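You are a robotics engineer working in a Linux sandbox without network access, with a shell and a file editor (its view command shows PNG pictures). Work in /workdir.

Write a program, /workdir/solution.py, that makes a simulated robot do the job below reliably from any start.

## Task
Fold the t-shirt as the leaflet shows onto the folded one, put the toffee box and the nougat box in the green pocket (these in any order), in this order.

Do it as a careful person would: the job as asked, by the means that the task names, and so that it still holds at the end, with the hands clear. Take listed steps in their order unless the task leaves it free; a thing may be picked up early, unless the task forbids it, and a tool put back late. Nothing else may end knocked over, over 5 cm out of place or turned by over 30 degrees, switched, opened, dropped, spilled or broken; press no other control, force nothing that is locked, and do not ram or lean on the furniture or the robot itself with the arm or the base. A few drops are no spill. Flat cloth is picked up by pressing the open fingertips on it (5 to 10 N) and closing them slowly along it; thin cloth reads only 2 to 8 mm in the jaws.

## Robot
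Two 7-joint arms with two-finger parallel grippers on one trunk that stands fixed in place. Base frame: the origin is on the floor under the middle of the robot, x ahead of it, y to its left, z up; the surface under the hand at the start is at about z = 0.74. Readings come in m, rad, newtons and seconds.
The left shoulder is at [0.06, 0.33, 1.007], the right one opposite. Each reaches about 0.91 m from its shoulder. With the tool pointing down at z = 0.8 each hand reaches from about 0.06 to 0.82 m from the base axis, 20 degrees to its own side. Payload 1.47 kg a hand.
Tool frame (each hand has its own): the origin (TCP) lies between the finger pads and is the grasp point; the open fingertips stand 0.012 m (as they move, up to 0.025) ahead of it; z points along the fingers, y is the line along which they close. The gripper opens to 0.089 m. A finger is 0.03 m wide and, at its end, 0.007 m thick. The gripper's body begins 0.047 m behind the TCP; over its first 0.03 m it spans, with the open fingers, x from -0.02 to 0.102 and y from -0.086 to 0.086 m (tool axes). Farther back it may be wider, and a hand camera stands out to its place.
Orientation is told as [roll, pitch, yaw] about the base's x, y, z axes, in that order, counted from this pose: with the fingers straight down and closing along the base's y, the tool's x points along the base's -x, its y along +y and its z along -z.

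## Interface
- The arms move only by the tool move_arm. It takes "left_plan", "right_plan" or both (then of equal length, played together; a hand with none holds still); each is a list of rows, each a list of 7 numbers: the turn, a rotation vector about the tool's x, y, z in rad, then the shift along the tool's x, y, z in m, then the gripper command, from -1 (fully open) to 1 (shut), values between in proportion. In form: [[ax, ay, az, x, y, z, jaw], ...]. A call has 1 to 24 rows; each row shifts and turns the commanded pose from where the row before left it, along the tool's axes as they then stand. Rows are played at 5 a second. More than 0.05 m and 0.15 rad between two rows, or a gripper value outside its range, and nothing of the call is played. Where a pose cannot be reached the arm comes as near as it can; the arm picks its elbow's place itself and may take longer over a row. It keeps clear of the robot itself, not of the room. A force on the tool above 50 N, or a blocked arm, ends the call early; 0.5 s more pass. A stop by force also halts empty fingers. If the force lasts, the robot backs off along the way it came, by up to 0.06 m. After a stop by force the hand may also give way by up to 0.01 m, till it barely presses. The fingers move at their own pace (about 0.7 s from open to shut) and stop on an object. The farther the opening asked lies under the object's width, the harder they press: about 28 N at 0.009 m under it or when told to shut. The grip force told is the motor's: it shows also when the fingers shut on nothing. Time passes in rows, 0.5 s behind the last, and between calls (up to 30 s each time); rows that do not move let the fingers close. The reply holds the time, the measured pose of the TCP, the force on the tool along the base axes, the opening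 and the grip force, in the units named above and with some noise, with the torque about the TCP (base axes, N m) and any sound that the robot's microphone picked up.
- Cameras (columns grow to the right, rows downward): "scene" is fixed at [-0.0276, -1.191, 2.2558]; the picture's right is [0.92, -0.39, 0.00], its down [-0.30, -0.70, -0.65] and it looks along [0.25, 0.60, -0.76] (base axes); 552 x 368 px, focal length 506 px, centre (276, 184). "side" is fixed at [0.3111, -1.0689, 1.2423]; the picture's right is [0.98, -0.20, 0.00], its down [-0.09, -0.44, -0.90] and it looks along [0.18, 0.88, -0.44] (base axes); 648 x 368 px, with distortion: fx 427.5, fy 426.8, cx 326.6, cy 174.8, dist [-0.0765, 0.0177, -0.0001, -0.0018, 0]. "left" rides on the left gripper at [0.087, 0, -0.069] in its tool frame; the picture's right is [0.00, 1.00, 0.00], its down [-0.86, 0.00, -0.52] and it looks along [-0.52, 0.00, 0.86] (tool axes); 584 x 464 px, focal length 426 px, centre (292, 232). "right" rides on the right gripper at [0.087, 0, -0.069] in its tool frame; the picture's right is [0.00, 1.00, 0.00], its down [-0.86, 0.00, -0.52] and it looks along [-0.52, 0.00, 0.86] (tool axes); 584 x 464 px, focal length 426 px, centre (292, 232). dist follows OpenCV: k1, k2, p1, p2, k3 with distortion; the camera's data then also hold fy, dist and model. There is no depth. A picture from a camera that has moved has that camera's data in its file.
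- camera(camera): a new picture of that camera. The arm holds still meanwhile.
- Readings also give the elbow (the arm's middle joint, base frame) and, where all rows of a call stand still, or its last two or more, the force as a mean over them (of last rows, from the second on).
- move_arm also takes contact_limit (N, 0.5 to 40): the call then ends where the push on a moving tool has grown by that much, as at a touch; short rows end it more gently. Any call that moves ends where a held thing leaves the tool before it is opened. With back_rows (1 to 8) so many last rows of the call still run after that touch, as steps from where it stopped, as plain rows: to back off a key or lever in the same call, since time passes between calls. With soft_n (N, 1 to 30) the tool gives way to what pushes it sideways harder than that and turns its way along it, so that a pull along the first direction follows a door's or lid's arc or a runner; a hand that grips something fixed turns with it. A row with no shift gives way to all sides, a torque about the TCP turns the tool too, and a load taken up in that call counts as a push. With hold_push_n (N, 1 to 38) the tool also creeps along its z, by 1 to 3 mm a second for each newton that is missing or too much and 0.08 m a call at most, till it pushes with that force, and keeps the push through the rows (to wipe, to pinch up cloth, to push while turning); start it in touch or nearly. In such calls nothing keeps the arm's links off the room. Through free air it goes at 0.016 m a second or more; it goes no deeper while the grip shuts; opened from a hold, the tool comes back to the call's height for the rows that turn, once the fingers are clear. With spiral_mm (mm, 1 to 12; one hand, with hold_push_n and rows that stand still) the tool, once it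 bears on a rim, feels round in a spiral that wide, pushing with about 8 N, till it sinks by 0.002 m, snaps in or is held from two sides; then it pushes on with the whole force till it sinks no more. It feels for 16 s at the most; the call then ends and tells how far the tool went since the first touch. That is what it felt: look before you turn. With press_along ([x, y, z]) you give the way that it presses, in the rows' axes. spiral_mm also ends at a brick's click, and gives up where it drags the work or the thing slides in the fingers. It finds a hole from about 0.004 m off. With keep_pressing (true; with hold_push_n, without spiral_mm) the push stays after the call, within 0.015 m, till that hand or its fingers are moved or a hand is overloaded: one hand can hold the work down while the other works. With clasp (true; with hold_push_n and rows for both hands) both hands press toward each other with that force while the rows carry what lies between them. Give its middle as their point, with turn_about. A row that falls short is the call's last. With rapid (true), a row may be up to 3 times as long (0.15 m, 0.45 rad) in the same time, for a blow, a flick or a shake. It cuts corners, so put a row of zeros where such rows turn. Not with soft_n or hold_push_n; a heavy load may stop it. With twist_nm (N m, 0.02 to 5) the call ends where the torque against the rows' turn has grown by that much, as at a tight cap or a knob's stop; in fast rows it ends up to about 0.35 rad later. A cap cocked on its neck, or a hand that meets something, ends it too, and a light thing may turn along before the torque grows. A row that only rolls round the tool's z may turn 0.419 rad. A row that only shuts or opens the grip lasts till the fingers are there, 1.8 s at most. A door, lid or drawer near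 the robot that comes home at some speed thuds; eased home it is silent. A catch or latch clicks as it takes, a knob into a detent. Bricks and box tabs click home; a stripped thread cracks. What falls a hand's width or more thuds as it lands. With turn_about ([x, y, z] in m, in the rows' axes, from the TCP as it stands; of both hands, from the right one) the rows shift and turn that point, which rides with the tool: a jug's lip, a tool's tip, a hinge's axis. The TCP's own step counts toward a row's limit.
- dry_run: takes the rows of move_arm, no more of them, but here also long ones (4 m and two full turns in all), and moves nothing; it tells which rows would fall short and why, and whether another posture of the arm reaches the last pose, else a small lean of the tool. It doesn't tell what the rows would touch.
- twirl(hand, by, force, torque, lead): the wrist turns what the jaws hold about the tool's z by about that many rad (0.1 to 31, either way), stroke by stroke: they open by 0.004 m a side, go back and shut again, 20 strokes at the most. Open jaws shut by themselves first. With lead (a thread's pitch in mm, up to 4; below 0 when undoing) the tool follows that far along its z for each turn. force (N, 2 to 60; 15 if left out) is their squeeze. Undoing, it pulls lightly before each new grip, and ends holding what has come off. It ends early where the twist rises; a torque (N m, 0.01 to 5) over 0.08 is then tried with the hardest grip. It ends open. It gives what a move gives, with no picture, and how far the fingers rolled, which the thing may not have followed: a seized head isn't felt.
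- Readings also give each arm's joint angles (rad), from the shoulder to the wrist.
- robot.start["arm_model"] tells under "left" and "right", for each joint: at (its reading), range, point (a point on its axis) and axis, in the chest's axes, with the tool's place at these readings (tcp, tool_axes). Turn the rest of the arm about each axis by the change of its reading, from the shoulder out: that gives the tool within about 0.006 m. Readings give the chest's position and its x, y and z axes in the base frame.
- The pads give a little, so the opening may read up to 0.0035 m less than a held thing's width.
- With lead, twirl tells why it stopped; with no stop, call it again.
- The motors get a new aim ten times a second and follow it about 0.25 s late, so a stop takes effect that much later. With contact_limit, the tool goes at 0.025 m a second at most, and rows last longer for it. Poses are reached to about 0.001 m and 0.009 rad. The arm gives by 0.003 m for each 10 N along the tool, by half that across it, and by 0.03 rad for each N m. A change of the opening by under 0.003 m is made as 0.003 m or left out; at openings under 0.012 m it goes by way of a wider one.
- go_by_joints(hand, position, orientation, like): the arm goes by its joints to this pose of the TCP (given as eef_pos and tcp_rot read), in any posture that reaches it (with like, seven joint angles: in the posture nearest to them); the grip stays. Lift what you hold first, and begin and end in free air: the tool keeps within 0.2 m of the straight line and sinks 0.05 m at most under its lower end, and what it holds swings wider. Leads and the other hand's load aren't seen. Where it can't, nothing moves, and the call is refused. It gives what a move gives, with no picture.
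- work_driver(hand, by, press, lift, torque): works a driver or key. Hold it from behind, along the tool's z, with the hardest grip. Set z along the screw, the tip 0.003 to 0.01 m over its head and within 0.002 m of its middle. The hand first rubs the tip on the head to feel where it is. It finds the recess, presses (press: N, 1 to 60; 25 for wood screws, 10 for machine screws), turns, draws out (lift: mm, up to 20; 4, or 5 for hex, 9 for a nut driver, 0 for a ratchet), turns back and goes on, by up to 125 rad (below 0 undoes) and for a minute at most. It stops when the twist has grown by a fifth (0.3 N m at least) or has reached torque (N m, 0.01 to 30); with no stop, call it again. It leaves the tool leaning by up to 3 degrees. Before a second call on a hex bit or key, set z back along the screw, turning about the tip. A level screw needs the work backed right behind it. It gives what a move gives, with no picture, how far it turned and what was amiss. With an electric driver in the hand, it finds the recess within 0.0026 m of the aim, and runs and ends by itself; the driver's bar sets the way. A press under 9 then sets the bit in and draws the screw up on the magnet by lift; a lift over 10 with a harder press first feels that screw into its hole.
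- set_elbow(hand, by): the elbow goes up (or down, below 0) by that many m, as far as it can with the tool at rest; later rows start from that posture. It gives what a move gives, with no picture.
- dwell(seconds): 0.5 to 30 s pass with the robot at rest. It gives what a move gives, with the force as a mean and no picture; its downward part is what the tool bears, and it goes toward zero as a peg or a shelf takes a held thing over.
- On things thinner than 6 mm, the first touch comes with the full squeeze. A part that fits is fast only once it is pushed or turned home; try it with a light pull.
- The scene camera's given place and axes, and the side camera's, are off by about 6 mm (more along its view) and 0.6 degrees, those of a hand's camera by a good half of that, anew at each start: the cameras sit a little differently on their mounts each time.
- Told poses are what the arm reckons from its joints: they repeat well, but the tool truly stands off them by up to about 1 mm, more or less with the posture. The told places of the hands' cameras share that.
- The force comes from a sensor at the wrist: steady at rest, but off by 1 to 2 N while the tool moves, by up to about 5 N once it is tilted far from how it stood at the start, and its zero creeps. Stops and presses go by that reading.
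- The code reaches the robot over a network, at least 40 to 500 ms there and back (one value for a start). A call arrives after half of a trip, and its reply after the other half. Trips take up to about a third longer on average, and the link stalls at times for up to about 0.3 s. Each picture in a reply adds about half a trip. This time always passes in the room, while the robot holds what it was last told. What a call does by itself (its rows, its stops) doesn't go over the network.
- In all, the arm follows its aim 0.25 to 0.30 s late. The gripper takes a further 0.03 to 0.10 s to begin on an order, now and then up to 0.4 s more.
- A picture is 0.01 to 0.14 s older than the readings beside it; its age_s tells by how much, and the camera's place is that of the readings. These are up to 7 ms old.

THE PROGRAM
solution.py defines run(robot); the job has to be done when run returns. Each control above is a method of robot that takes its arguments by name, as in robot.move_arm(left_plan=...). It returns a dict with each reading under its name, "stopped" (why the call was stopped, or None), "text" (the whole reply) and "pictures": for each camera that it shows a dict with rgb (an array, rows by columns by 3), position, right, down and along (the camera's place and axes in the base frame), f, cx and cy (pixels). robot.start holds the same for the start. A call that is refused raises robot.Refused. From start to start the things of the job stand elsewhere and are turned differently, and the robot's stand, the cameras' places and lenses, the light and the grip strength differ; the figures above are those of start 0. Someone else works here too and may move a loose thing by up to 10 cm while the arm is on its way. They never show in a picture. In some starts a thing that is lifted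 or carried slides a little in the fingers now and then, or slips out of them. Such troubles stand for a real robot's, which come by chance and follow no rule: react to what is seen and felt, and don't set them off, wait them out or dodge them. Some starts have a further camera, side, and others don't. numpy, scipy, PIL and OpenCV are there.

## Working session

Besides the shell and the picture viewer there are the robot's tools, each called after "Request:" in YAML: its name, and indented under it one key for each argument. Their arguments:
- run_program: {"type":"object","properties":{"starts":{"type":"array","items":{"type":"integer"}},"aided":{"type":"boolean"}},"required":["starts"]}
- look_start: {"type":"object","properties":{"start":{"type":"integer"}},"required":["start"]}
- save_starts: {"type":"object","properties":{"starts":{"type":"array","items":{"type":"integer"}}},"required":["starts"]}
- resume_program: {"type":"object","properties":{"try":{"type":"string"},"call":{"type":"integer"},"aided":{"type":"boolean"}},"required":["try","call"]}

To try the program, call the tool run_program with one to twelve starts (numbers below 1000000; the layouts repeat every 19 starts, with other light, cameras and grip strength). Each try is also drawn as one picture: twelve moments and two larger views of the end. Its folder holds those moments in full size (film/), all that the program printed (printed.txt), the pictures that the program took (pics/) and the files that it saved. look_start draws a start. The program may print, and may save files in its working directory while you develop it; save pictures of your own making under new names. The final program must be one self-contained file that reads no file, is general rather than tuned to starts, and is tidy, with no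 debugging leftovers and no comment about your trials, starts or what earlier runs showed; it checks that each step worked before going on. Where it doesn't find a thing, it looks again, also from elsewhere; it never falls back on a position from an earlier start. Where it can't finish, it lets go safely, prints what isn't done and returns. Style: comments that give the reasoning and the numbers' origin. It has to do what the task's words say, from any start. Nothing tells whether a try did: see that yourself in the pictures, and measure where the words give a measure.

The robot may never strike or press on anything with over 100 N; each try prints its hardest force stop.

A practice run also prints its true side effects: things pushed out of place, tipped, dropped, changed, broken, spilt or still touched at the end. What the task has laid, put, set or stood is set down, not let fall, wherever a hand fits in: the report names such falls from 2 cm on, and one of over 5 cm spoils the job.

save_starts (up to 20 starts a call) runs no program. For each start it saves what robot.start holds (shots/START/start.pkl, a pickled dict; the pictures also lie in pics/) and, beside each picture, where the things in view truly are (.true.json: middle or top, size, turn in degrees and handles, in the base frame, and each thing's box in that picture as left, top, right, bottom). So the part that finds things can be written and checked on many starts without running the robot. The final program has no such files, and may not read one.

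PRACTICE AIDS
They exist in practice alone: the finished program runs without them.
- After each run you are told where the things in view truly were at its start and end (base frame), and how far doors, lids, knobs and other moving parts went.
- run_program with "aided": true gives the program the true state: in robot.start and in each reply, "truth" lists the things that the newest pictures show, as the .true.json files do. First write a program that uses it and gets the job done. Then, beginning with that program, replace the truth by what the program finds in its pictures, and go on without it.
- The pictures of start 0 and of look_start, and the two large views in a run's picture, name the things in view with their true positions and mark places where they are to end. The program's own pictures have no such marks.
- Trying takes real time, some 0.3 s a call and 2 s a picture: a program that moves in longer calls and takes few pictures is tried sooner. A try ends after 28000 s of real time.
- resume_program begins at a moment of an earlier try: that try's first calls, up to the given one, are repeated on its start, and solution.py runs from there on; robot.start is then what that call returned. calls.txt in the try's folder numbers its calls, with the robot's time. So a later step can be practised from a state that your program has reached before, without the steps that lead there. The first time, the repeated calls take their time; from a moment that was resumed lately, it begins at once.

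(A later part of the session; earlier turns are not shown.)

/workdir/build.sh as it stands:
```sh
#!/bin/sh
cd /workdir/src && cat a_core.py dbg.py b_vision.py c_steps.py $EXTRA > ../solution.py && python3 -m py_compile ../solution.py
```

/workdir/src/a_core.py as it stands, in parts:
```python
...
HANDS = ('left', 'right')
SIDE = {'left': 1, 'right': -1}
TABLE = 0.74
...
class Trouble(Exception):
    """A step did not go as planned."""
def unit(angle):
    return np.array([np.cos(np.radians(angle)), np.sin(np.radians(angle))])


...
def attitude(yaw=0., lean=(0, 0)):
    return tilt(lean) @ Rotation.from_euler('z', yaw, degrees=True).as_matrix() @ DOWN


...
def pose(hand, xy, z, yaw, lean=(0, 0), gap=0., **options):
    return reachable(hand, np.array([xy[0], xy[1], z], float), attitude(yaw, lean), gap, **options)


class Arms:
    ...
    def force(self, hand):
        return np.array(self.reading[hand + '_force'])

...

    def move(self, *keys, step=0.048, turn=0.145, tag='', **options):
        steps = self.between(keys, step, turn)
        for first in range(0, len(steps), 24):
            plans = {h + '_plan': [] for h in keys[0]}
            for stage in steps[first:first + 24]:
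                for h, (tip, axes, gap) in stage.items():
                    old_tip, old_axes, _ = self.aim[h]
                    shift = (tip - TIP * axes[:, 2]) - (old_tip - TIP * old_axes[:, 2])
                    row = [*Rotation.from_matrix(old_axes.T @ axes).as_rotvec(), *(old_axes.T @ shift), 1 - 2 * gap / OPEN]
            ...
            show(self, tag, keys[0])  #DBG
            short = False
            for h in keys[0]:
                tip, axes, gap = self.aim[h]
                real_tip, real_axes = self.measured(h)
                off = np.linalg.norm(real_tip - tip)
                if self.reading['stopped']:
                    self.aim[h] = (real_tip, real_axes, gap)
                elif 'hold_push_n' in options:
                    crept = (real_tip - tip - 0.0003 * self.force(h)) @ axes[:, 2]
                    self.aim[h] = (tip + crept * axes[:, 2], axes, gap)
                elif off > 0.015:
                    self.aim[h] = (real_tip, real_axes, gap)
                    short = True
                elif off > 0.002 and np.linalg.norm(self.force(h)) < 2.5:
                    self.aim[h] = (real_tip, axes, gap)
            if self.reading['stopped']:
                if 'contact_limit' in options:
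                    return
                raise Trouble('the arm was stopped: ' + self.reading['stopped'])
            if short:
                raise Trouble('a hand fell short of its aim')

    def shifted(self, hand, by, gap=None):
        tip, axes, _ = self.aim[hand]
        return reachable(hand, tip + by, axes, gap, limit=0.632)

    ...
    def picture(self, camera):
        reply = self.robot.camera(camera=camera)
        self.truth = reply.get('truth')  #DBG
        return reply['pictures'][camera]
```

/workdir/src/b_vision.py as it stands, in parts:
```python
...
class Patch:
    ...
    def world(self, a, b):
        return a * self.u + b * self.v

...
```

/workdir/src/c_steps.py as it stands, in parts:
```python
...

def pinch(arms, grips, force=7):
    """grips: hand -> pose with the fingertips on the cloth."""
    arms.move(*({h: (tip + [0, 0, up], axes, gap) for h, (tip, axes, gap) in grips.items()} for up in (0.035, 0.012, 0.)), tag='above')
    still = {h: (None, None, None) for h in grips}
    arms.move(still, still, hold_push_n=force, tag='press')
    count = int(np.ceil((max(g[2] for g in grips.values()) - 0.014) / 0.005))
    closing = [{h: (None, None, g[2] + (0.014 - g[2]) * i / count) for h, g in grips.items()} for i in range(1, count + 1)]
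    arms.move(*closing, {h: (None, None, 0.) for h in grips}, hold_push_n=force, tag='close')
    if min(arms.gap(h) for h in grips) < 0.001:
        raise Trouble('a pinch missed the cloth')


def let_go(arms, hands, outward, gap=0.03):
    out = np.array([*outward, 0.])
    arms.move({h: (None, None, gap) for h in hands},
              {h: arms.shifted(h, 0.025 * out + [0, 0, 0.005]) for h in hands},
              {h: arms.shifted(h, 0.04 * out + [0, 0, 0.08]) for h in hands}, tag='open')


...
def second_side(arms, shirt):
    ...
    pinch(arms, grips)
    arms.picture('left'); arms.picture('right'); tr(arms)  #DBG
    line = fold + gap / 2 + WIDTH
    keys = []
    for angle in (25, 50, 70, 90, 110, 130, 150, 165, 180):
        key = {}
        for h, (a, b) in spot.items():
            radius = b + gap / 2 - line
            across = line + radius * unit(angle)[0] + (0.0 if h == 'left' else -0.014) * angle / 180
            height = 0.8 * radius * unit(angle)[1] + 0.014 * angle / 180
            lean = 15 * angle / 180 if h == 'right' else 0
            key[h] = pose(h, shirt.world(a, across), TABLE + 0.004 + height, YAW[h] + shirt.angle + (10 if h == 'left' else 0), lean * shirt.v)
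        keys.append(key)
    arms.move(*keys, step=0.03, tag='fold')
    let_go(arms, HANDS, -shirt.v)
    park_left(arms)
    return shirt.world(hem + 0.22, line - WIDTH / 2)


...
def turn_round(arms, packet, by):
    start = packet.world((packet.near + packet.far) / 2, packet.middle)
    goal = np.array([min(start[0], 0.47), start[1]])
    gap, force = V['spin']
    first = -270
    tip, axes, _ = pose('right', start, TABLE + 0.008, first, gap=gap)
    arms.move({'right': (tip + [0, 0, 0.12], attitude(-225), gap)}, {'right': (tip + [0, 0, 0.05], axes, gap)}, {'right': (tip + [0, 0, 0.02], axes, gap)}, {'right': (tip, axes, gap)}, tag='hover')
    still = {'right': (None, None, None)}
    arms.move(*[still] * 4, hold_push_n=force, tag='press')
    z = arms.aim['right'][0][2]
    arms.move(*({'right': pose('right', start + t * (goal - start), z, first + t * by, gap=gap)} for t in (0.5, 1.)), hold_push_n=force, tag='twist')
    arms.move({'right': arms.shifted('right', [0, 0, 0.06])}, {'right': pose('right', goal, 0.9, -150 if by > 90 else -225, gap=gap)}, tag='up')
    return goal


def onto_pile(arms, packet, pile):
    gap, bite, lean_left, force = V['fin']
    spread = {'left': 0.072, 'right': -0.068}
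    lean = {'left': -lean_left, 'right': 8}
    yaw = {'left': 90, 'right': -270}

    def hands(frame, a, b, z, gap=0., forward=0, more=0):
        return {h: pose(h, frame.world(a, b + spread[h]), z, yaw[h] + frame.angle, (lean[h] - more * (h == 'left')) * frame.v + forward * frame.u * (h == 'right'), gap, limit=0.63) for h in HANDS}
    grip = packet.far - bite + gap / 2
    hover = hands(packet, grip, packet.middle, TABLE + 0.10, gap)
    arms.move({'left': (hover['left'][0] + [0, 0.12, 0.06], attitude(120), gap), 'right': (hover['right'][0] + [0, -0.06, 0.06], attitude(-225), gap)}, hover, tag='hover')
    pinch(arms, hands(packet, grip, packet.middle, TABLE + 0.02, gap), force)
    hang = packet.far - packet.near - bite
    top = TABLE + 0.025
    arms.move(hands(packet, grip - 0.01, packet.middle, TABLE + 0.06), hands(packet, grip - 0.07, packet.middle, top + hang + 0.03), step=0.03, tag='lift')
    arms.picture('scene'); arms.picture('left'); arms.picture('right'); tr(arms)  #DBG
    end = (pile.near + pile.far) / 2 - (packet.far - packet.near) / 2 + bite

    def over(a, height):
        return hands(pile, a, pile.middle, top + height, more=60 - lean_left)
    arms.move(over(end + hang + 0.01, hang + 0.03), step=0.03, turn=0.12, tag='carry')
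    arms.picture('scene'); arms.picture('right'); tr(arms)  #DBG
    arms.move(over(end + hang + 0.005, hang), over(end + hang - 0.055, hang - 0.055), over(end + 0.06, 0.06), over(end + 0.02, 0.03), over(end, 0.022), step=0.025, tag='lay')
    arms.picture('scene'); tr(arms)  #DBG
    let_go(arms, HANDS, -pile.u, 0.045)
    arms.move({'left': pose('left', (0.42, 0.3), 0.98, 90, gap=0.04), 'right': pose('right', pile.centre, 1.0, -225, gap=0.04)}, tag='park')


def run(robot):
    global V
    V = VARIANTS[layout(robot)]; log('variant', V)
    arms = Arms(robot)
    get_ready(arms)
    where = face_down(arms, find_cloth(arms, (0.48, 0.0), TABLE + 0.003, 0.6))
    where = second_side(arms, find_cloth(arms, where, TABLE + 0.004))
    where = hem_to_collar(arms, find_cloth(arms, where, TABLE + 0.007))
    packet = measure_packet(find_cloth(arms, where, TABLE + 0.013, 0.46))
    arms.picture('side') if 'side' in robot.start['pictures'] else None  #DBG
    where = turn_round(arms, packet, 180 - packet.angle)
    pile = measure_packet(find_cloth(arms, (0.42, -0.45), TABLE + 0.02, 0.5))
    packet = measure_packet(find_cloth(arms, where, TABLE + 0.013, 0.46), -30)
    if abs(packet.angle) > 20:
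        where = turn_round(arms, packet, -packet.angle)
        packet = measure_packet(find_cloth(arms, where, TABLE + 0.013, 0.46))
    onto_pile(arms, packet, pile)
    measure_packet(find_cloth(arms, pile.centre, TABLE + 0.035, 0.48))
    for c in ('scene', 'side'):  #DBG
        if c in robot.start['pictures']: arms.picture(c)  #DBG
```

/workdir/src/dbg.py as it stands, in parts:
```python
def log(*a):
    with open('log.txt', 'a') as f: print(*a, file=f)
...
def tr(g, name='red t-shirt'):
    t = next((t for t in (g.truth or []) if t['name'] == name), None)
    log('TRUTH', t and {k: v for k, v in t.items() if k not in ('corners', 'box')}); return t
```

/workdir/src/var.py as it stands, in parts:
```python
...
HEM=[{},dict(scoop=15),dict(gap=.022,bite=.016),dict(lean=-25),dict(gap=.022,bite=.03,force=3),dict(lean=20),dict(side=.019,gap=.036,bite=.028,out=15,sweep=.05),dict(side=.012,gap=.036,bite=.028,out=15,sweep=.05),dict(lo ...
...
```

View /workdir/v/a.png

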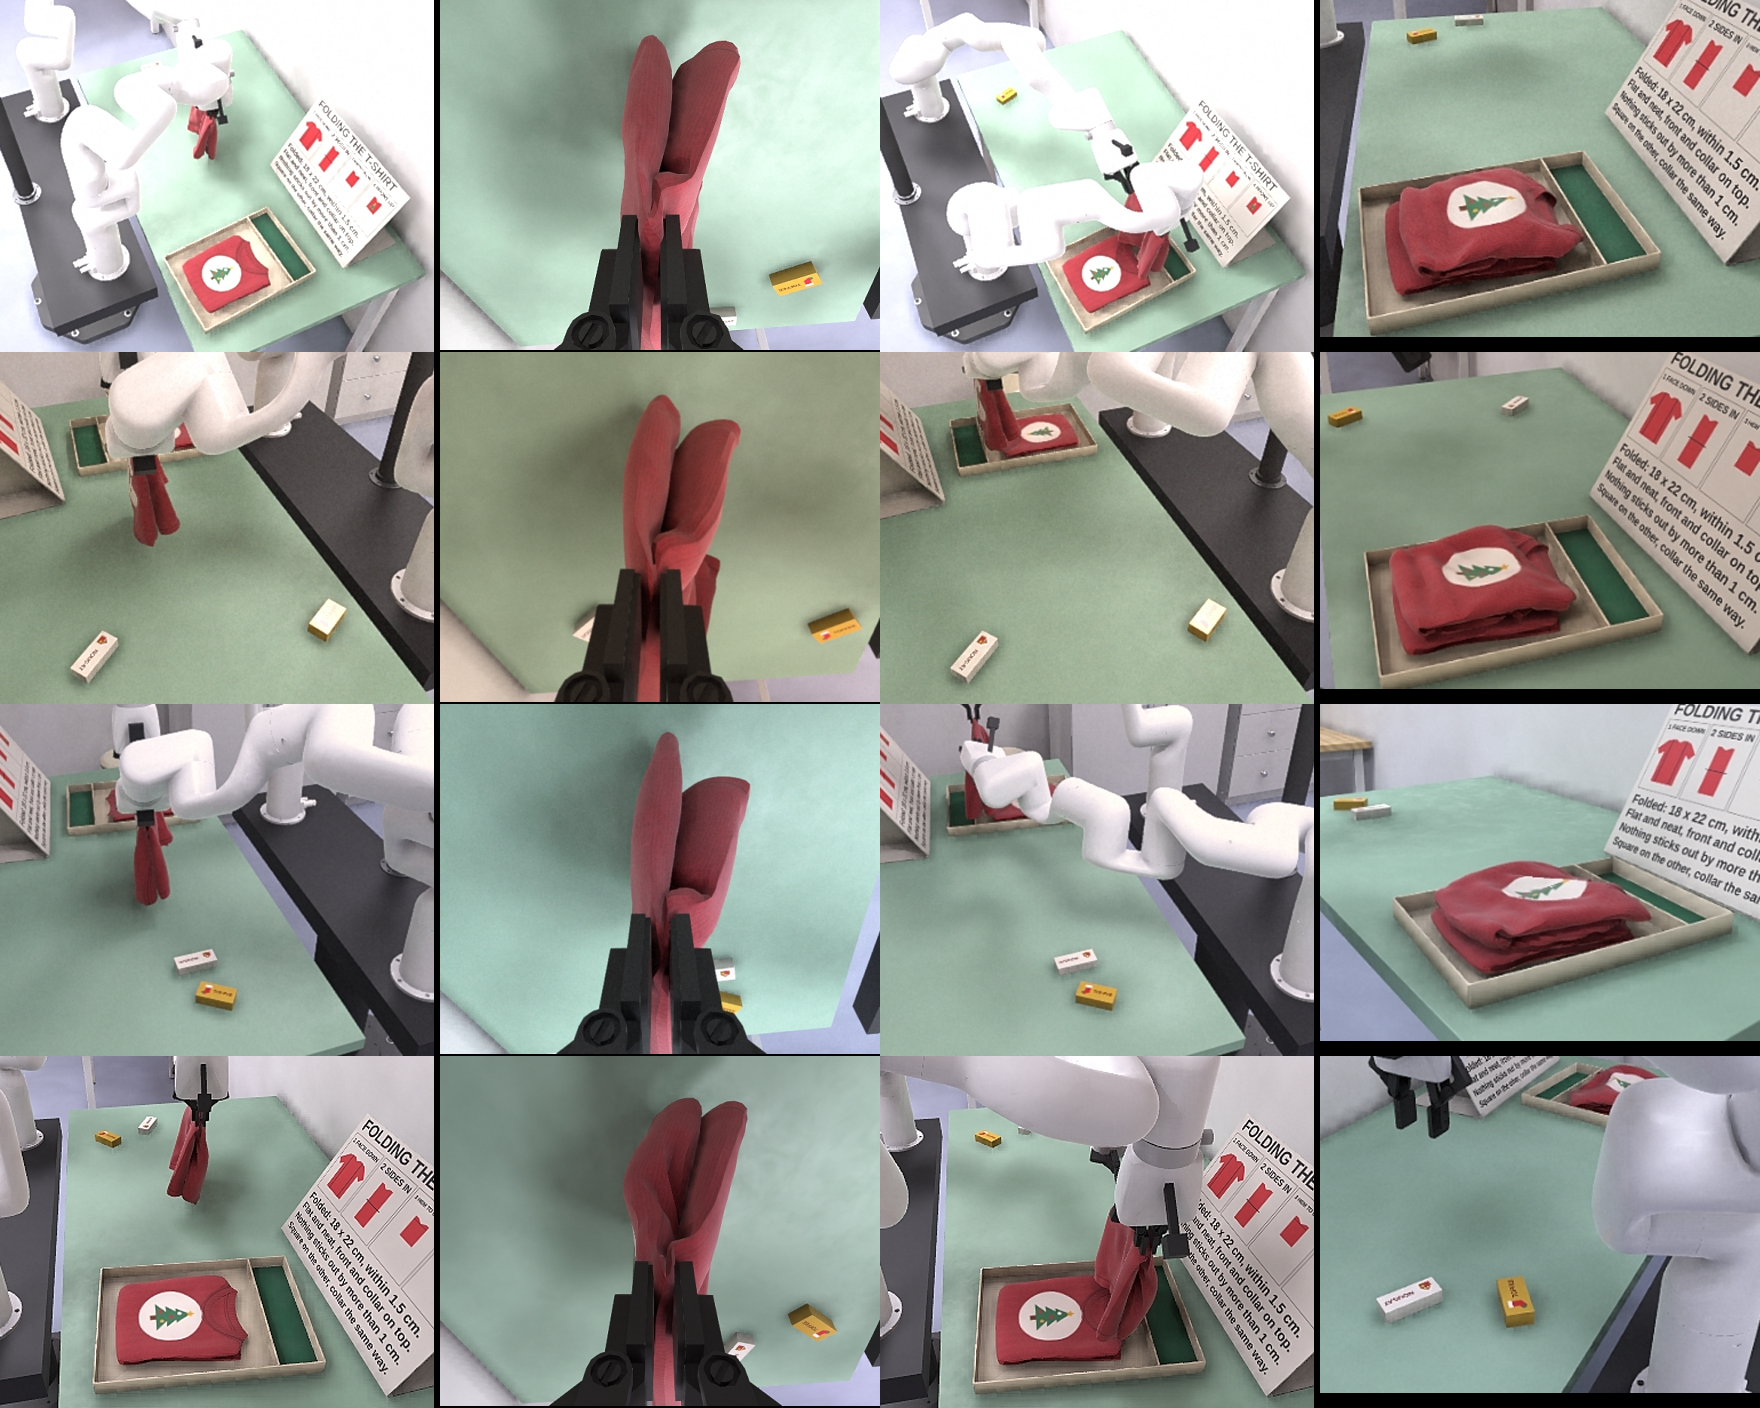

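```bash
cd /workdir && python3 - <<'E'
s=open('src/a_core.py').read()
s=s.replace("""                elif 'hold_push_n' in options:
                    crept = (real_tip - tip - 0.0003 * self.force(h)) @ axes[:, 2]
                    self.aim[h] = (tip + crept * axes[:, 2], axes, gap)""","""                elif 'hold_push_n' in options:
                    way = axes @ options.get('press_along', [0, 0, 1])
                    self.aim[h] = (tip + way * (way @ (real_tip - tip - 0.0003 * self.force(h))), axes, gap)""")
s=s.replace("""                if 'contact_limit' in options:
                    return""","""                if 'contact_limit' in options or (loose and 'left the tool' in self.reading['stopped']):
                    return""")
s=s.replace("turn=0.145, tag='', **options","turn=0.145, loose=False, tag='', **options")
open('src/a_core.py','w').write(s)
s=open('src/c_steps.py').read()
a=s.index('def pinch'); b=s.index('def let_go')
s=s[:a]+'''def pinch(arms, grips, force=7, **options):
    """grips: hand -> pose with the fingertips on the cloth."""
    arms.move(*({h: (tip + [0, 0, up], axes, gap) for h, (tip, axes, gap) in grips.items()} for up in (0.035, 0.012, 0.)), tag='above')
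    still = {h: (None, None, None) for h in grips}
    arms.move(still, still, still, hold_push_n=force, tag='press', **options)
    count = int(np.ceil((max(g[2] for g in grips.values()) - 0.014) / 0.005))
    closing = [{h: (None, None, g[2] + (0.014 - g[2]) * i / count) for h, g in grips.items()} for i in range(1, count + 1)]
    arms.move(*closing, {h: (None, None, 0.) for h in grips}, hold_push_n=force, tag='close', **options)
    if min(arms.gap(h) for h in grips) < 0.001:
        raise Trouble('a pinch missed the cloth')


def sweep_off(arms, hands, outward, length, gap=0.04):
    out = np.array([*outward, 0.])
    arms.move({h: (None, None, gap) for h in hands}, {h: arms.shifted(h, length * out) for h in hands}, step=0.015, tag='sweep')
    arms.move({h: arms.shifted(h, [0, 0, 0.08] - 0.015 * out) for h in hands}, tag='up')


'''+s[b:]
s=s.replace("""across = line + radius * unit(angle)[0] + (0.0 if h == 'left' else -0.014) * angle / 180""","""across = line + radius * unit(angle)[0] + (V['short'] if h == 'left' else -0.014) * angle / 180""")
s=s.replace("""    let_go(arms, HANDS, -shirt.v)
""","""    sweep_off(arms, HANDS, -shirt.v, V['sweep2']) if V['sweep2'] else let_go(arms, HANDS, -shirt.v)
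""")
s=s.replace("""arms.move({'right': arms.shifted('right', [0, 0, 0.06])}, {'right': pose('right', goal, 0.9, -150""","""arms.move({'right': arms.shifted('right', [0, 0, 0.06])}, loose=True, tag='up')
    arms.move({'right': pose('right', goal, 0.9, -150""")
s=s.replace("turn_round(arms, packet, 180 - packet.angle)","turn_round(arms, packet, 189 - packet.angle)")
a=s.index('def onto_pile'); b=s.index('def run(')
s=s[:a]+'''def onto_pile(arms, packet, pile):
    gap, bite, lean_left, sweep = V['fin']
    spread = {'left': 0.066, 'right': -0.070}
    lean = {'left': -lean_left, 'right': 8}
    yaw = {'left': 90, 'right': -270}

    def hands(frame, a, z, gap=0., more=0):
        return {h: pose(h, frame.world(a, frame.middle + spread[h]), z + 0.015 * abs(unit(lean[h] - more * (h == 'left'))[1]), yaw[h] + frame.angle, (lean[h] - more * (h == 'left')) * frame.v, gap, limit=0.63) for h in HANDS}
    edge = np.mean([packet.edge('near', packet.middle + SIDE[h] * 0.07 - 0.012, packet.middle + SIDE[h] * 0.07 + 0.012) for h in HANDS])
    grip = edge + bite - gap / 2
    hover = hands(packet, grip, TABLE + 0.10, gap)
    arms.move({'left': (hover['left'][0] + [0.05, 0.12, 0.06], attitude(120), gap), 'right': (hover['right'][0] + [0.05, -0.06, 0.06], attitude(-225), gap)}, hover, tag='hover')
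    for h, there in hands(packet, grip, TABLE + 0.008, gap).items():
        pinch(arms, {h: there}, press_along=[float(v) for v in there[1].T @ [0, 0, -1]])
    hang = packet.far - edge - bite + 0.01
    top = TABLE + 0.025
    arms.move(hands(packet, grip + 0.01, TABLE + 0.05), hands(packet, grip + 0.10, top + hang + 0.035), step=0.03, tag='lift')
    arms.picture('scene'); arms.picture('left'); arms.picture('right'); tr(arms)  #DBG
    end = (pile.near + pile.far) / 2 + (packet.far - edge) / 2 - 0.005 - bite
    first = end - hang + 0.005

    def over(a, height):
        return hands(pile, a, top + height, more=V['far'] - lean_left)
    arms.move(over(first, hang + 0.03), step=0.03, turn=0.12, tag='carry')
    arms.picture('scene'); arms.picture('right'); tr(arms)  #DBG
    arms.move(over(first + 0.005, hang), over(first + 0.06, hang - 0.05), over(end - 0.06, 0.075), over(end - 0.02, 0.04), over(end, 0.02), step=0.025, tag='lay')
    arms.picture('scene'); arms.picture('left'); arms.picture('right'); tr(arms)  #DBG
    sweep_off(arms, HANDS, pile.u, sweep)
    arms.move({'left': pose('left', (0.42, 0.3), 0.98, 90, gap=0.04), 'right': pose('right', pile.centre, 1.0, -225, gap=0.04)}, tag='park')


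'''+s[b:]
s=s.replace("def run(robot):\n","def run(robot):\n    try:\n        job(robot)\n    except Trouble as e:\n        print(str(e)[:80]); log('TROUBLE', e)\n\n\ndef job(robot):\n")
open('src/c_steps.py','w').write(s)
v=open('src/var.py').read()
v=v[:v.index('HEM=')]+'''HEM=[dict(gap=.034,bite=.025,scoop=8,sweep=.075,low=.016),dict(gap=.034,bite=.025,scoop=8,sweep=.075,low=.016,lean=15)]
FIN=[(.038,.03,45,.06),(.046,.046,45,.07),(.044,.036,35,.06),(.034,.025,50,.05)]
VARIANTS={s:dict(hem=HEM[i%2],spin=(.07,4),fin=FIN[i//3],far=(55,60,50)[i%3],short=(0,.008,.008)[i%3],sweep2=(0,.05,.07)[i%3]) for i,s in enumerate([0,12,2,5,7,3,16,13,9,6,1,14])}
'''
open('src/var.py','w').write(v)
E
EXTRA=var.py ./build.sh && echo ok
```

```text
ok
```

Request:
run_program:
  starts: [0,12,2,5,7,3,16,13,9,6,1,14]
  aided: true

```text
start 0: the program ran to its end; ended at 168 s after 82 calls; force stops 0; side effects: none; picture: runs/012_start0/film.png
truly, at the start (base frame, m): red t-shirt middle [0.451, -0.03, 0.742], its own corners (two of the hem, then the upper outer ends) [[0.219, 0.137, 0.742], [0.22, -0.196, 0.742], [0.566, -0.282, 0.743], [0.566, 0.223, 0.743]], the middle of its top edge [0.654, -0.03, 0.742], 100% lying open; toffee box middle [0.327, 0.28, 0.751], turned 23.0 degrees; green pocket top [0.54, -0.488, 0.744], turned -84.0 degrees; nougat box middle [0.463, 0.385, 0.75], turned 177.0 degrees; gift tray middle [0.399, -0.501, 0.754], turned -84.0 degrees; folded red t-shirt middle [0.361, -0.504, 0.754], turned -85.0 degrees
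truly, at the end (base frame, m): red t-shirt middle [0.329, -0.455, 0.776], its own corners (two of the hem, then the upper outer ends) [[0.419, -0.478, 0.781], [0.43, -0.554, 0.779], [0.349, -0.388, 0.785], [0.25, -0.4, 0.774]], the middle of its top edge [0.278, -0.319, 0.742], 36% lying open; toffee box middle [0.327, 0.28, 0.751], turned 23.0 degrees; green pocket top [0.54, -0.488, 0.744], turned -84.0 degrees; nougat box middle [0.463, 0.385, 0.75], turned 177.0 degrees; folded red t-shirt middle [0.361, -0.504, 0.754], turned -85.0 degrees; gift tray middle [0.399, -0.501, 0.754], turned -84.0 degrees

start 12: the program ran to its end; ended at 186 s after 83 calls; force stops 0; side effects: none; picture: runs/012_start12/film.png
truly, at the start (base frame, m): red t-shirt middle [0.501, -0.08, 0.742], its own corners (two of the hem, then the upper outer ends) [[0.27, 0.087, 0.742], [0.27, -0.246, 0.742], [0.616, -0.332, 0.743], [0.616, 0.173, 0.743]], the middle of its top edge [0.704, -0.08, 0.742], 100% lying open; toffee box middle [0.547, 0.208, 0.751], turned 86.0 degrees; green pocket top [0.592, -0.516, 0.744], turned -84.0 degrees; nougat box middle [0.616, 0.3, 0.75], turned 22.0 degrees; folded red t-shirt middle [0.413, -0.534, 0.754], turned -84.0 degrees; gift tray middle [0.451, -0.531, 0.754], turned -84.0 degrees; folding leaflet middle [0.782, -0.491, 0.873], turned -94.0 degrees
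truly, at the end (base frame, m): red t-shirt middle [0.375, -0.477, 0.773], its own corners (two of the hem, then the upper outer ends) [[0.49, -0.49, 0.789], [0.484, -0.589, 0.787], [0.372, -0.408, 0.783], [0.292, -0.427, 0.775]], the middle of its top edge [0.317, -0.34, 0.742], 38% lying open; toffee box middle [0.547, 0.208, 0.751], turned 86.0 degrees; green pocket top [0.592, -0.516, 0.744], turned -84.0 degrees; nougat box middle [0.616, 0.3, 0.75], turned 22.0 degrees; folded red t-shirt middle [0.413, -0.534, 0.754], turned -84.0 degrees; gift tray middle [0.451, -0.531, 0.754], turned -84.0 degrees

start 2: the program ran to its end; ended at 168 s after 83 calls; force stops 0; side effects: none; picture: runs/012_start2/film.png
truly, at the start (base frame, m): red t-shirt middle [0.425, 0.097, 0.742], its own corners (two of the hem, then the upper outer ends) [[0.195, 0.266, 0.742], [0.192, -0.067, 0.742], [0.537, -0.156, 0.743], [0.542, 0.348, 0.743]], the middle of its top edge [0.628, 0.095, 0.742], 100% lying open; toffee box middle [0.385, 0.421, 0.751], turned 1.0 degrees; green pocket top [0.534, -0.363, 0.744], turned -93.0 degrees; nougat box middle [0.572, 0.394, 0.75], turned 129.0 degrees; gift tray middle [0.393, -0.356, 0.754], turned -93.0 degrees; folded red t-shirt middle [0.355, -0.354, 0.754], turned -93.0 degrees; folding leaflet middle [0.746, -0.304, 0.873], turned -86.0 degrees
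truly, at the end (base frame, m): red t-shirt middle [0.301, -0.385, 0.784], its own corners (two of the hem, then the upper outer ends) [[0.351, -0.252, 0.765], [0.261, -0.358, 0.814], [0.299, -0.351, 0.818], [0.349, -0.426, 0.782]], the middle of its top edge [0.34, -0.487, 0.762], 28% lying open; toffee box middle [0.385, 0.421, 0.751], turned 1.0 degrees; green pocket top [0.534, -0.363, 0.744], turned -93.0 degrees; nougat box middle [0.572, 0.394, 0.75], turned 129.0 degrees; folded red t-shirt middle [0.355, -0.354, 0.754], turned -93.0 degrees; gift tray middle [0.393, -0.356, 0.754], turned -93.0 degrees

start 5: the program ran to its end; ended at 172 s after 82 calls; force stops 0; side effects: none; picture: runs/012_start5/film.png
truly, at the start (base frame, m): red t-shirt middle [0.451, -0.08, 0.742], its own corners (two of the hem, then the upper outer ends) [[0.22, 0.087, 0.742], [0.22, -0.246, 0.742], [0.566, -0.332, 0.743], [0.566, 0.173, 0.743]], the middle of its top edge [0.654, -0.08, 0.742], 100% lying open; toffee box middle [0.287, 0.231, 0.751], turned -164.0 degrees; green pocket top [0.553, -0.501, 0.744], turned -85.0 degrees; nougat box middle [0.554, 0.21, 0.75], turned -5.0 degrees; folded red t-shirt middle [0.374, -0.517, 0.754], turned -85.0 degrees; gift tray middle [0.412, -0.514, 0.754], turned -85.0 degrees
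truly, at the end (base frame, m): red t-shirt middle [0.336, -0.546, 0.782], its own corners (two of the hem, then the upper outer ends) [[0.441, -0.475, 0.797], [0.462, -0.549, 0.782], [0.346, -0.476, 0.783], [0.356, -0.578, 0.8]], the middle of its top edge [0.338, -0.637, 0.787], 30% lying open; toffee box middle [0.287, 0.231, 0.751], turned -164.0 degrees; green pocket top [0.553, -0.501, 0.744], turned -85.0 degrees; nougat box middle [0.554, 0.21, 0.75], turned -5.0 degrees; folded red t-shirt middle [0.374, -0.517, 0.754], turned -85.0 degrees; gift tray middle [0.412, -0.514, 0.754], turned -85.0 degrees

start 7: the program ran to its end; ended at 191 s after 73 calls; force stops 0; side effects: tee is still touched; picture: runs/012_start7/film.png
truly, at the start (base frame, m): red t-shirt middle [0.516, -0.004, 0.742], its own corners (two of the hem, then the upper outer ends) [[0.285, 0.164, 0.742], [0.284, -0.169, 0.742], [0.63, -0.257, 0.743], [0.632, 0.248, 0.743]], the middle of its top edge [0.719, -0.005, 0.742], 100% lying open; toffee box middle [0.4, 0.322, 0.751], turned -11.0 degrees; green pocket top [0.611, -0.52, 0.744], turned -98.0 degrees; nougat box middle [0.648, 0.279, 0.75], turned 157.0 degrees
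truly, at the end (base frame, m): red t-shirt middle [0.416, -0.42, 0.777], its own corners (two of the hem, then the upper outer ends) [[0.503, -0.45, 0.798], [0.478, -0.543, 0.781], [0.415, -0.329, 0.783], [0.371, -0.37, 0.783]], the middle of its top edge [0.376, -0.336, 0.759], 31% lying open; toffee box middle [0.4, 0.322, 0.751], turned -11.0 degrees; green pocket top [0.611, -0.52, 0.744], turned -98.0 degrees; nougat box middle [0.648, 0.279, 0.75], turned 157.0 degrees; gift tray middle [0.471, -0.499, 0.754], turned -98.0 degrees; folded red t-shirt middle [0.433, -0.493, 0.754], turned -99.0 degrees; folding leaflet middle [0.789, -0.455, 0.873], turned -90.0 degrees
a hand fell short of its aim

start 3: the program ran to its end; ended at 197 s after 81 calls; force stops 0; side effects: none; picture: runs/012_start3/film.png
truly, at the start (base frame, m): red t-shirt middle [0.501, 0.07, 0.742], its own corners (two of the hem, then the upper outer ends) [[0.269, 0.237, 0.742], [0.27, -0.096, 0.742], [0.616, -0.182, 0.743], [0.616, 0.323, 0.743]], the middle of its top edge [0.704, 0.07, 0.742], 100% lying open; toffee box middle [0.464, 0.47, 0.751], turned -37.0 degrees; green pocket top [0.631, -0.384, 0.744], turned -89.0 degrees; nougat box middle [0.529, 0.359, 0.75], turned -178.0 degrees
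truly, at the end (base frame, m): red t-shirt middle [0.436, -0.394, 0.781], its own corners (two of the hem, then the upper outer ends) [[0.503, -0.342, 0.779], [0.541, -0.413, 0.776], [0.438, -0.354, 0.774], [0.451, -0.447, 0.779]], the middle of its top edge [0.526, -0.396, 0.771], 26% lying open; toffee box middle [0.464, 0.47, 0.751], turned -37.0 degrees; green pocket top [0.631, -0.384, 0.744], turned -89.0 degrees; nougat box middle [0.529, 0.359, 0.75], turned -178.0 degrees; folded red t-shirt middle [0.452, -0.388, 0.754], turned -89.0 degrees; gift tray middle [0.49, -0.388, 0.754], turned -89.0 degrees

start 16: the program ran to its end; ended at 182 s after 78 calls; force stops 0; side effects: none; picture: runs/012_start16/film.png
truly, at the start (base frame, m): red t-shirt middle [0.453, -0.002, 0.742], its own corners (two of the hem, then the upper outer ends) [[0.22, 0.163, 0.742], [0.223, -0.17, 0.742], [0.57, -0.253, 0.743], [0.566, 0.251, 0.743]], the middle of its top edge [0.656, 0.0, 0.742], 100% lying open; toffee box middle [0.332, 0.259, 0.751], turned 3.0 degrees; green pocket top [0.555, -0.483, 0.744], turned -90.0 degrees; nougat box middle [0.588, 0.341, 0.75], turned -91.0 degrees; gift tray middle [0.414, -0.483, 0.754], turned -90.0 degrees; folded red t-shirt middle [0.375, -0.483, 0.754], turned -90.0 degrees; folding leaflet middle [0.726, -0.446, 0.873], turned -86.0 degrees
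truly, at the end (base frame, m): red t-shirt middle [0.344, -0.507, 0.782], its own corners (two of the hem, then the upper outer ends) [[0.434, -0.457, 0.786], [0.476, -0.515, 0.782], [0.349, -0.443, 0.795], [0.368, -0.522, 0.806]], the middle of its top edge [0.346, -0.6, 0.773], 32% lying open; toffee box middle [0.332, 0.259, 0.751], turned 3.0 degrees; green pocket top [0.555, -0.483, 0.744], turned -90.0 degrees; nougat box middle [0.588, 0.341, 0.75], turned -91.0 degrees; folded red t-shirt middle [0.375, -0.483, 0.754], turned -90.0 degrees; gift tray middle [0.414, -0.483, 0.754], turned -90.0 degrees

start 13: the program ran to its end; ended at 160 s after 71 calls; force stops 0; side effects: tee is still touched; picture: runs/012_start13/film.png
truly, at the start (base frame, m): red t-shirt middle [0.551, -0.03, 0.742], its own corners (two of the hem, then the upper outer ends) [[0.319, 0.137, 0.742], [0.32, -0.196, 0.742], [0.666, -0.282, 0.743], [0.666, 0.223, 0.743]], the middle of its top edge [0.754, -0.03, 0.742], 100% lying open; toffee box middle [0.403, 0.303, 0.751], turned -105.0 degrees; green pocket top [0.652, -0.517, 0.744], turned -105.0 degrees; nougat box middle [0.674, 0.319, 0.75], turned -43.0 degrees; folded red t-shirt middle [0.478, -0.471, 0.754], turned -105.0 degrees; gift tray middle [0.515, -0.481, 0.754], turned -105.0 degrees; folding leaflet middle [0.865, -0.456, 0.873], turned -89.0 degrees
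truly, at the end (base frame, m): red t-shirt middle [0.412, -0.387, 0.775], its own corners (two of the hem, then the upper outer ends) [[0.495, -0.427, 0.831], [0.488, -0.518, 0.81], [0.408, -0.29, 0.768], [0.324, -0.327, 0.746]], the middle of its top edge [0.347, -0.231, 0.742], 38% lying open; toffee box middle [0.403, 0.303, 0.751], turned -105.0 degrees; green pocket top [0.652, -0.517, 0.744], turned -105.0 degrees; nougat box middle [0.674, 0.319, 0.75], turned -43.0 degrees; folded red t-shirt middle [0.478, -0.471, 0.754], turned -105.0 degrees; gift tray middle [0.515, -0.481, 0.754], turned -105.0 degrees; folding leaflet middle [0.865, -0.456, 0.873], turned -89.0 degrees
a hand fell short of its aim

start 9: the program ran to its end; ended at 169 s after 81 calls; force stops 0; side effects: none; picture: runs/012_start9/film.png
truly, at the start (base frame, m): red t-shirt middle [0.434, 0.046, 0.742], its own corners (two of the hem, then the upper outer ends) [[0.205, 0.217, 0.742], [0.2, -0.116, 0.742], [0.545, -0.208, 0.743], [0.553, 0.296, 0.743]], the middle of its top edge [0.637, 0.043, 0.742], 100% lying open; toffee box middle [0.304, 0.283, 0.751], turned -48.0 degrees; green pocket top [0.574, -0.419, 0.744], turned -95.0 degrees; nougat box middle [0.425, 0.348, 0.75], turned 63.0 degrees; folded red t-shirt middle [0.395, -0.403, 0.754], turned -95.0 degrees; gift tray middle [0.433, -0.407, 0.754], turned -95.0 degrees; folding leaflet middle [0.763, -0.392, 0.873], turned -87.0 degrees
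truly, at the end (base frame, m): red t-shirt middle [0.373, -0.429, 0.782], its own corners (two of the hem, then the upper outer ends) [[0.507, -0.383, 0.795], [0.5, -0.441, 0.784], [0.353, -0.378, 0.788], [0.397, -0.458, 0.797]], the middle of its top edge [0.37, -0.518, 0.77], 30% lying open; toffee box middle [0.304, 0.283, 0.751], turned -48.0 degrees; green pocket top [0.574, -0.419, 0.744], turned -95.0 degrees; nougat box middle [0.425, 0.348, 0.75], turned 63.0 degrees; folded red t-shirt middle [0.395, -0.403, 0.754], turned -95.0 degrees; gift tray middle [0.433, -0.407, 0.754], turned -95.0 degrees

start 6: the program ran to its end; ended at 182 s after 80 calls; force stops 0; side effects: none; picture: runs/012_start6/film.png
truly, at the start (base frame, m): red t-shirt middle [0.501, 0.02, 0.742], its own corners (two of the hem, then the upper outer ends) [[0.269, 0.187, 0.742], [0.27, -0.146, 0.742], [0.616, -0.232, 0.743], [0.616, 0.273, 0.743]], the middle of its top edge [0.704, 0.02, 0.742], 100% lying open; toffee box middle [0.435, 0.323, 0.751], turned -130.0 degrees; green pocket top [0.618, -0.399, 0.744], turned -83.0 degrees; nougat box middle [0.539, 0.41, 0.75], turned -53.0 degrees; folded red t-shirt middle [0.439, -0.42, 0.754], turned -83.0 degrees; gift tray middle [0.477, -0.416, 0.754], turned -83.0 degrees
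truly, at the end (base frame, m): red t-shirt middle [0.406, -0.352, 0.773], its own corners (two of the hem, then the upper outer ends) [[0.521, -0.394, 0.786], [0.512, -0.488, 0.786], [0.412, -0.273, 0.772], [0.318, -0.295, 0.768]], the middle of its top edge [0.355, -0.209, 0.742], 38% lying open; toffee box middle [0.435, 0.323, 0.751], turned -130.0 degrees; green pocket top [0.618, -0.399, 0.744], turned -83.0 degrees; nougat box middle [0.539, 0.41, 0.75], turned -53.0 degrees; folded red t-shirt middle [0.439, -0.42, 0.754], turned -83.0 degrees; gift tray middle [0.477, -0.416, 0.754], turned -83.0 degrees

start 1: the program ran to its end; ended at 146 s after 50 calls; force stops 0; side effects: none; picture: runs/012_start1/film.png
truly, at the start (base frame, m): red t-shirt middle [0.601, 0.12, 0.742], its own corners (two of the hem, then the upper outer ends) [[0.369, 0.287, 0.742], [0.37, -0.046, 0.742], [0.716, -0.132, 0.743], [0.716, 0.373, 0.743]], the middle of its top edge [0.804, 0.12, 0.742], 100% lying open; toffee box middle [0.58, 0.372, 0.751], turned -148.0 degrees; green pocket top [0.708, -0.336, 0.744], turned -84.0 degrees; nougat box middle [0.741, 0.452, 0.75], turned 68.0 degrees; folded red t-shirt middle [0.529, -0.355, 0.754], turned -84.0 degrees; gift tray middle [0.567, -0.351, 0.754], turned -84.0 degrees
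truly, at the end (base frame, m): red t-shirt middle [0.748, 0.058, 0.751], its own corners (two of the hem, then the upper outer ends) [[0.86, 0.034, 0.745], [0.854, 0.085, 0.744], [0.77, 0.0, 0.752], [0.779, 0.117, 0.745]], the middle of its top edge [0.857, 0.06, 0.742], 27% lying open; toffee box middle [0.58, 0.372, 0.751], turned -148.0 degrees; green pocket top [0.708, -0.336, 0.744], turned -84.0 degrees; nougat box middle [0.741, 0.452, 0.75], turned 68.0 degrees
a hand fell short of its aim

start 14: the program ran to its end; ended at 175 s after 85 calls; force stops 0; side effects: none; picture: runs/012_start14/film.png
truly, at the start (base frame, m): red t-shirt middle [0.451, 0.02, 0.742], its own corners (two of the hem, then the upper outer ends) [[0.219, 0.187, 0.742], [0.22, -0.146, 0.742], [0.566, -0.232, 0.743], [0.566, 0.273, 0.743]], the middle of its top edge [0.654, 0.02, 0.742], 100% lying open; toffee box middle [0.268, 0.323, 0.751], turned -149.0 degrees; green pocket top [0.568, -0.384, 0.744], turned -92.0 degrees; nougat box middle [0.661, 0.258, 0.75], turned 41.0 degrees; folded red t-shirt middle [0.388, -0.376, 0.754], turned -93.0 degrees; gift tray middle [0.427, -0.378, 0.754], turned -92.0 degrees; folding leaflet middle [0.764, -0.372, 0.873], turned -87.0 degrees
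truly, at the end (base frame, m): red t-shirt middle [0.359, -0.307, 0.774], its own corners (two of the hem, then the upper outer ends) [[0.461, -0.339, 0.794], [0.453, -0.443, 0.782], [0.377, -0.234, 0.775], [0.281, -0.239, 0.772]], the middle of its top edge [0.331, -0.161, 0.742], 39% lying open; toffee box middle [0.268, 0.323, 0.751], turned -149.0 degrees; green pocket top [0.568, -0.384, 0.744], turned -92.0 degrees; nougat box middle [0.661, 0.258, 0.75], turned 41.0 degrees; folded red t-shirt middle [0.389, -0.376, 0.754], turned -93.0 degrees; gift tray middle [0.427, -0.378, 0.754], turned -92.0 degrees
```

```bash
cd /workdir && python3 stages.py 012 "2,3,5,6" 230 0.24; for s in 0 12 2 5 7 3 16 13 9 6 1 14; do echo "== $s"; grep -A1 "^strip" runs/012_start$s/log.txt | grep strip | cut -c1-130;  grep -B1 "^strip" runs/012_start$s/log.txt | grep TRUTH | sed 's/.*top_z.: //; s/.own_corners.://; s/.lies.*neck//' ; grep -h "^close" runs/012_start$s/log.txt | tail -2 | sed 's/.*gap/gap/' | cut -c1-16 | tr '\n' ' '; echo; done
```

```text
== 0
strip 0.170522649827208 [ 0.222 -0.044] widths [0.182, 0.183, 0.186, 0.185, 0.185] max 0.18853785547121826 len 0.44447571005737363
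0.776,  [[0.225, -0.082, 0.751], [0.225, -0.014, 0.754], [0.558, -0.093, 0.761], [0.572, 0.003, 0.746]], ': [0.654, -0.045, 0.742]}
gap 0.0019 28.0  gap 0.0065 4.8 c 
== 12
strip 3.552713678800501e-15 [ 0.268 -0.086] widths [0.191, 0.19, 0.192, 0.194, 0.194] max 0.19800000000000018 len 0.43900000000000
0.77,  [[0.269, -0.129, 0.748], [0.278, -0.058, 0.751], [0.611, -0.124, 0.756], [0.615, -0.043, 0.745]], ': [0.7, -0.097, 0.742]}
gap 0.0037 3.2 c gap 0.0065 8.8 c 
== 2
strip 0.5115513355877263 [0.186 0.026] widths [0.176, 0.178, 0.177, 0.18, 0.181] max 0.18477833353772663 len 0.4462857850233548 0.
0.775,  [[0.194, 0.006, 0.748], [0.194, 0.057, 0.76], [0.536, -0.021, 0.756], [0.535, 0.089, 0.748]], ': [0.621, 0.029, 0.742]}
gap 0.0019 26.4  gap 0.0019 26.6  
== 5
strip -0.5115558667274902 [ 0.217 -0.113] widths [0.174, 0.178, 0.177, 0.177, 0.176] max 0.179769620294441 len 0.43871465617380256
0.764,  [[0.22, -0.128, 0.749], [0.224, -0.077, 0.76], [0.55, -0.163, 0.764], [0.569, -0.046, 0.745]], ': [0.649, -0.115, 0.742]}
gap 0.004 27.7 c gap 0.0084 14.3  
== 7
strip -2.3859441005408724 [ 0.289 -0.006] widths [0.187, 0.187, 0.189, 0.19, 0.186] max 0.19179191930154532 len 0.4382447442105681
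0.784,  [[0.288, -0.048, 0.748], [0.297, 0.028, 0.75], [0.621, -0.062, 0.757], [0.64, 0.032, 0.749]], ': [0.718, -0.024, 0.742]}
gap 0.0067 5.5 c gap 0.0065 8.2 c 
== 3
strip -0.17052264982719506 [0.264 0.008] widths [0.189, 0.187, 0.189, 0.188, 0.19] max 0.1951092549389142 len 0.44755754164651107 
0.773,  [[0.273, -0.043, 0.757], [0.277, 0.033, 0.755], [0.607, -0.036, 0.757], [0.616, 0.058, 0.745]], ': [0.699, 0.004, 0.742]}
gap 0.0068 9.0 c gap 0.0073 22.3  
== 16
strip -0.17052264982719267 [ 0.223 -0.03 ] widths [0.179, 0.181, 0.181, 0.182, 0.178] max 0.1860319141886721 len 0.436381995903163
0.764,  [[0.226, -0.052, 0.748], [0.224, 0.013, 0.76], [0.553, -0.072, 0.76], [0.568, 0.028, 0.748]], ': [0.65, -0.031, 0.742]}
gap 0.0064 6.0 c gap 0.0084 6.9 c 
== 13
strip -1.0230301912389457 [ 0.315 -0.055] widths [0.181, 0.184, 0.189, 0.189, 0.19] max 0.19341559307752004 len 0.4425008823971088
0.765,  [[0.323, -0.081, 0.757], [0.327, -0.024, 0.758], [0.666, -0.103, 0.756], [0.669, -0.004, 0.749]], ': [0.751, -0.065, 0.742]}
gap 0.0045 21.8  gap 0.0072 5.5 c 
== 9
strip 0.6820603931726502 [ 0.205 -0.017] widths [0.179, 0.182, 0.18, 0.183, 0.181] max 0.18621299557834742 len 0.4387665284166917 
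0.769,  [[0.201, -0.043, 0.749], [0.203, 0.013, 0.76], [0.537, -0.066, 0.756], [0.543, 0.045, 0.746]], ': [0.628, -0.009, 0.742]}
gap 0.0067 10.7  gap 0.0077 13.4  
== 6
strip 1.5343415044493534 [ 0.269 -0.014] widths [0.176, 0.182, 0.181, 0.18, 0.178] max 0.1839608039734869 len 0.43276442197626697 
0.771,  [[0.272, -0.031, 0.756], [0.273, 0.017, 0.761], [0.61, -0.04, 0.763], [0.613, 0.052, 0.748]], ': [0.697, -0.004, 0.742]}
gap 0.0028 25.4  gap 0.0053 3.0 c 
== 1
strip -0.8525528405016609 [0.367 0.063] widths [0.177, 0.179, 0.18, 0.179, 0.176] max 0.18277738280325337 len 0.4384276498527636 0
0.766,  [[0.37, 0.041, 0.758], [0.37, 0.093, 0.759], [0.702, 0.002, 0.757], [0.717, 0.119, 0.745]], ': [0.794, 0.058, 0.742]}
gap 0.0075 8.3 c gap 0.0048 6.6 c 
== 14
strip -0.3430722804328808 [ 0.214 -0.01 ] widths [0.185, 0.19, 0.192, 0.19, 0.186] max 0.1930983311783766 len 0.44359982830353495 
0.769,  [[0.219, -0.046, 0.748], [0.224, 0.018, 0.753], [0.555, -0.056, 0.757], [0.565, 0.042, 0.746]], ': [0.649, -0.01, 0.742]}
gap 0.0051 3.7 c gap 0.0021 26.3  
```

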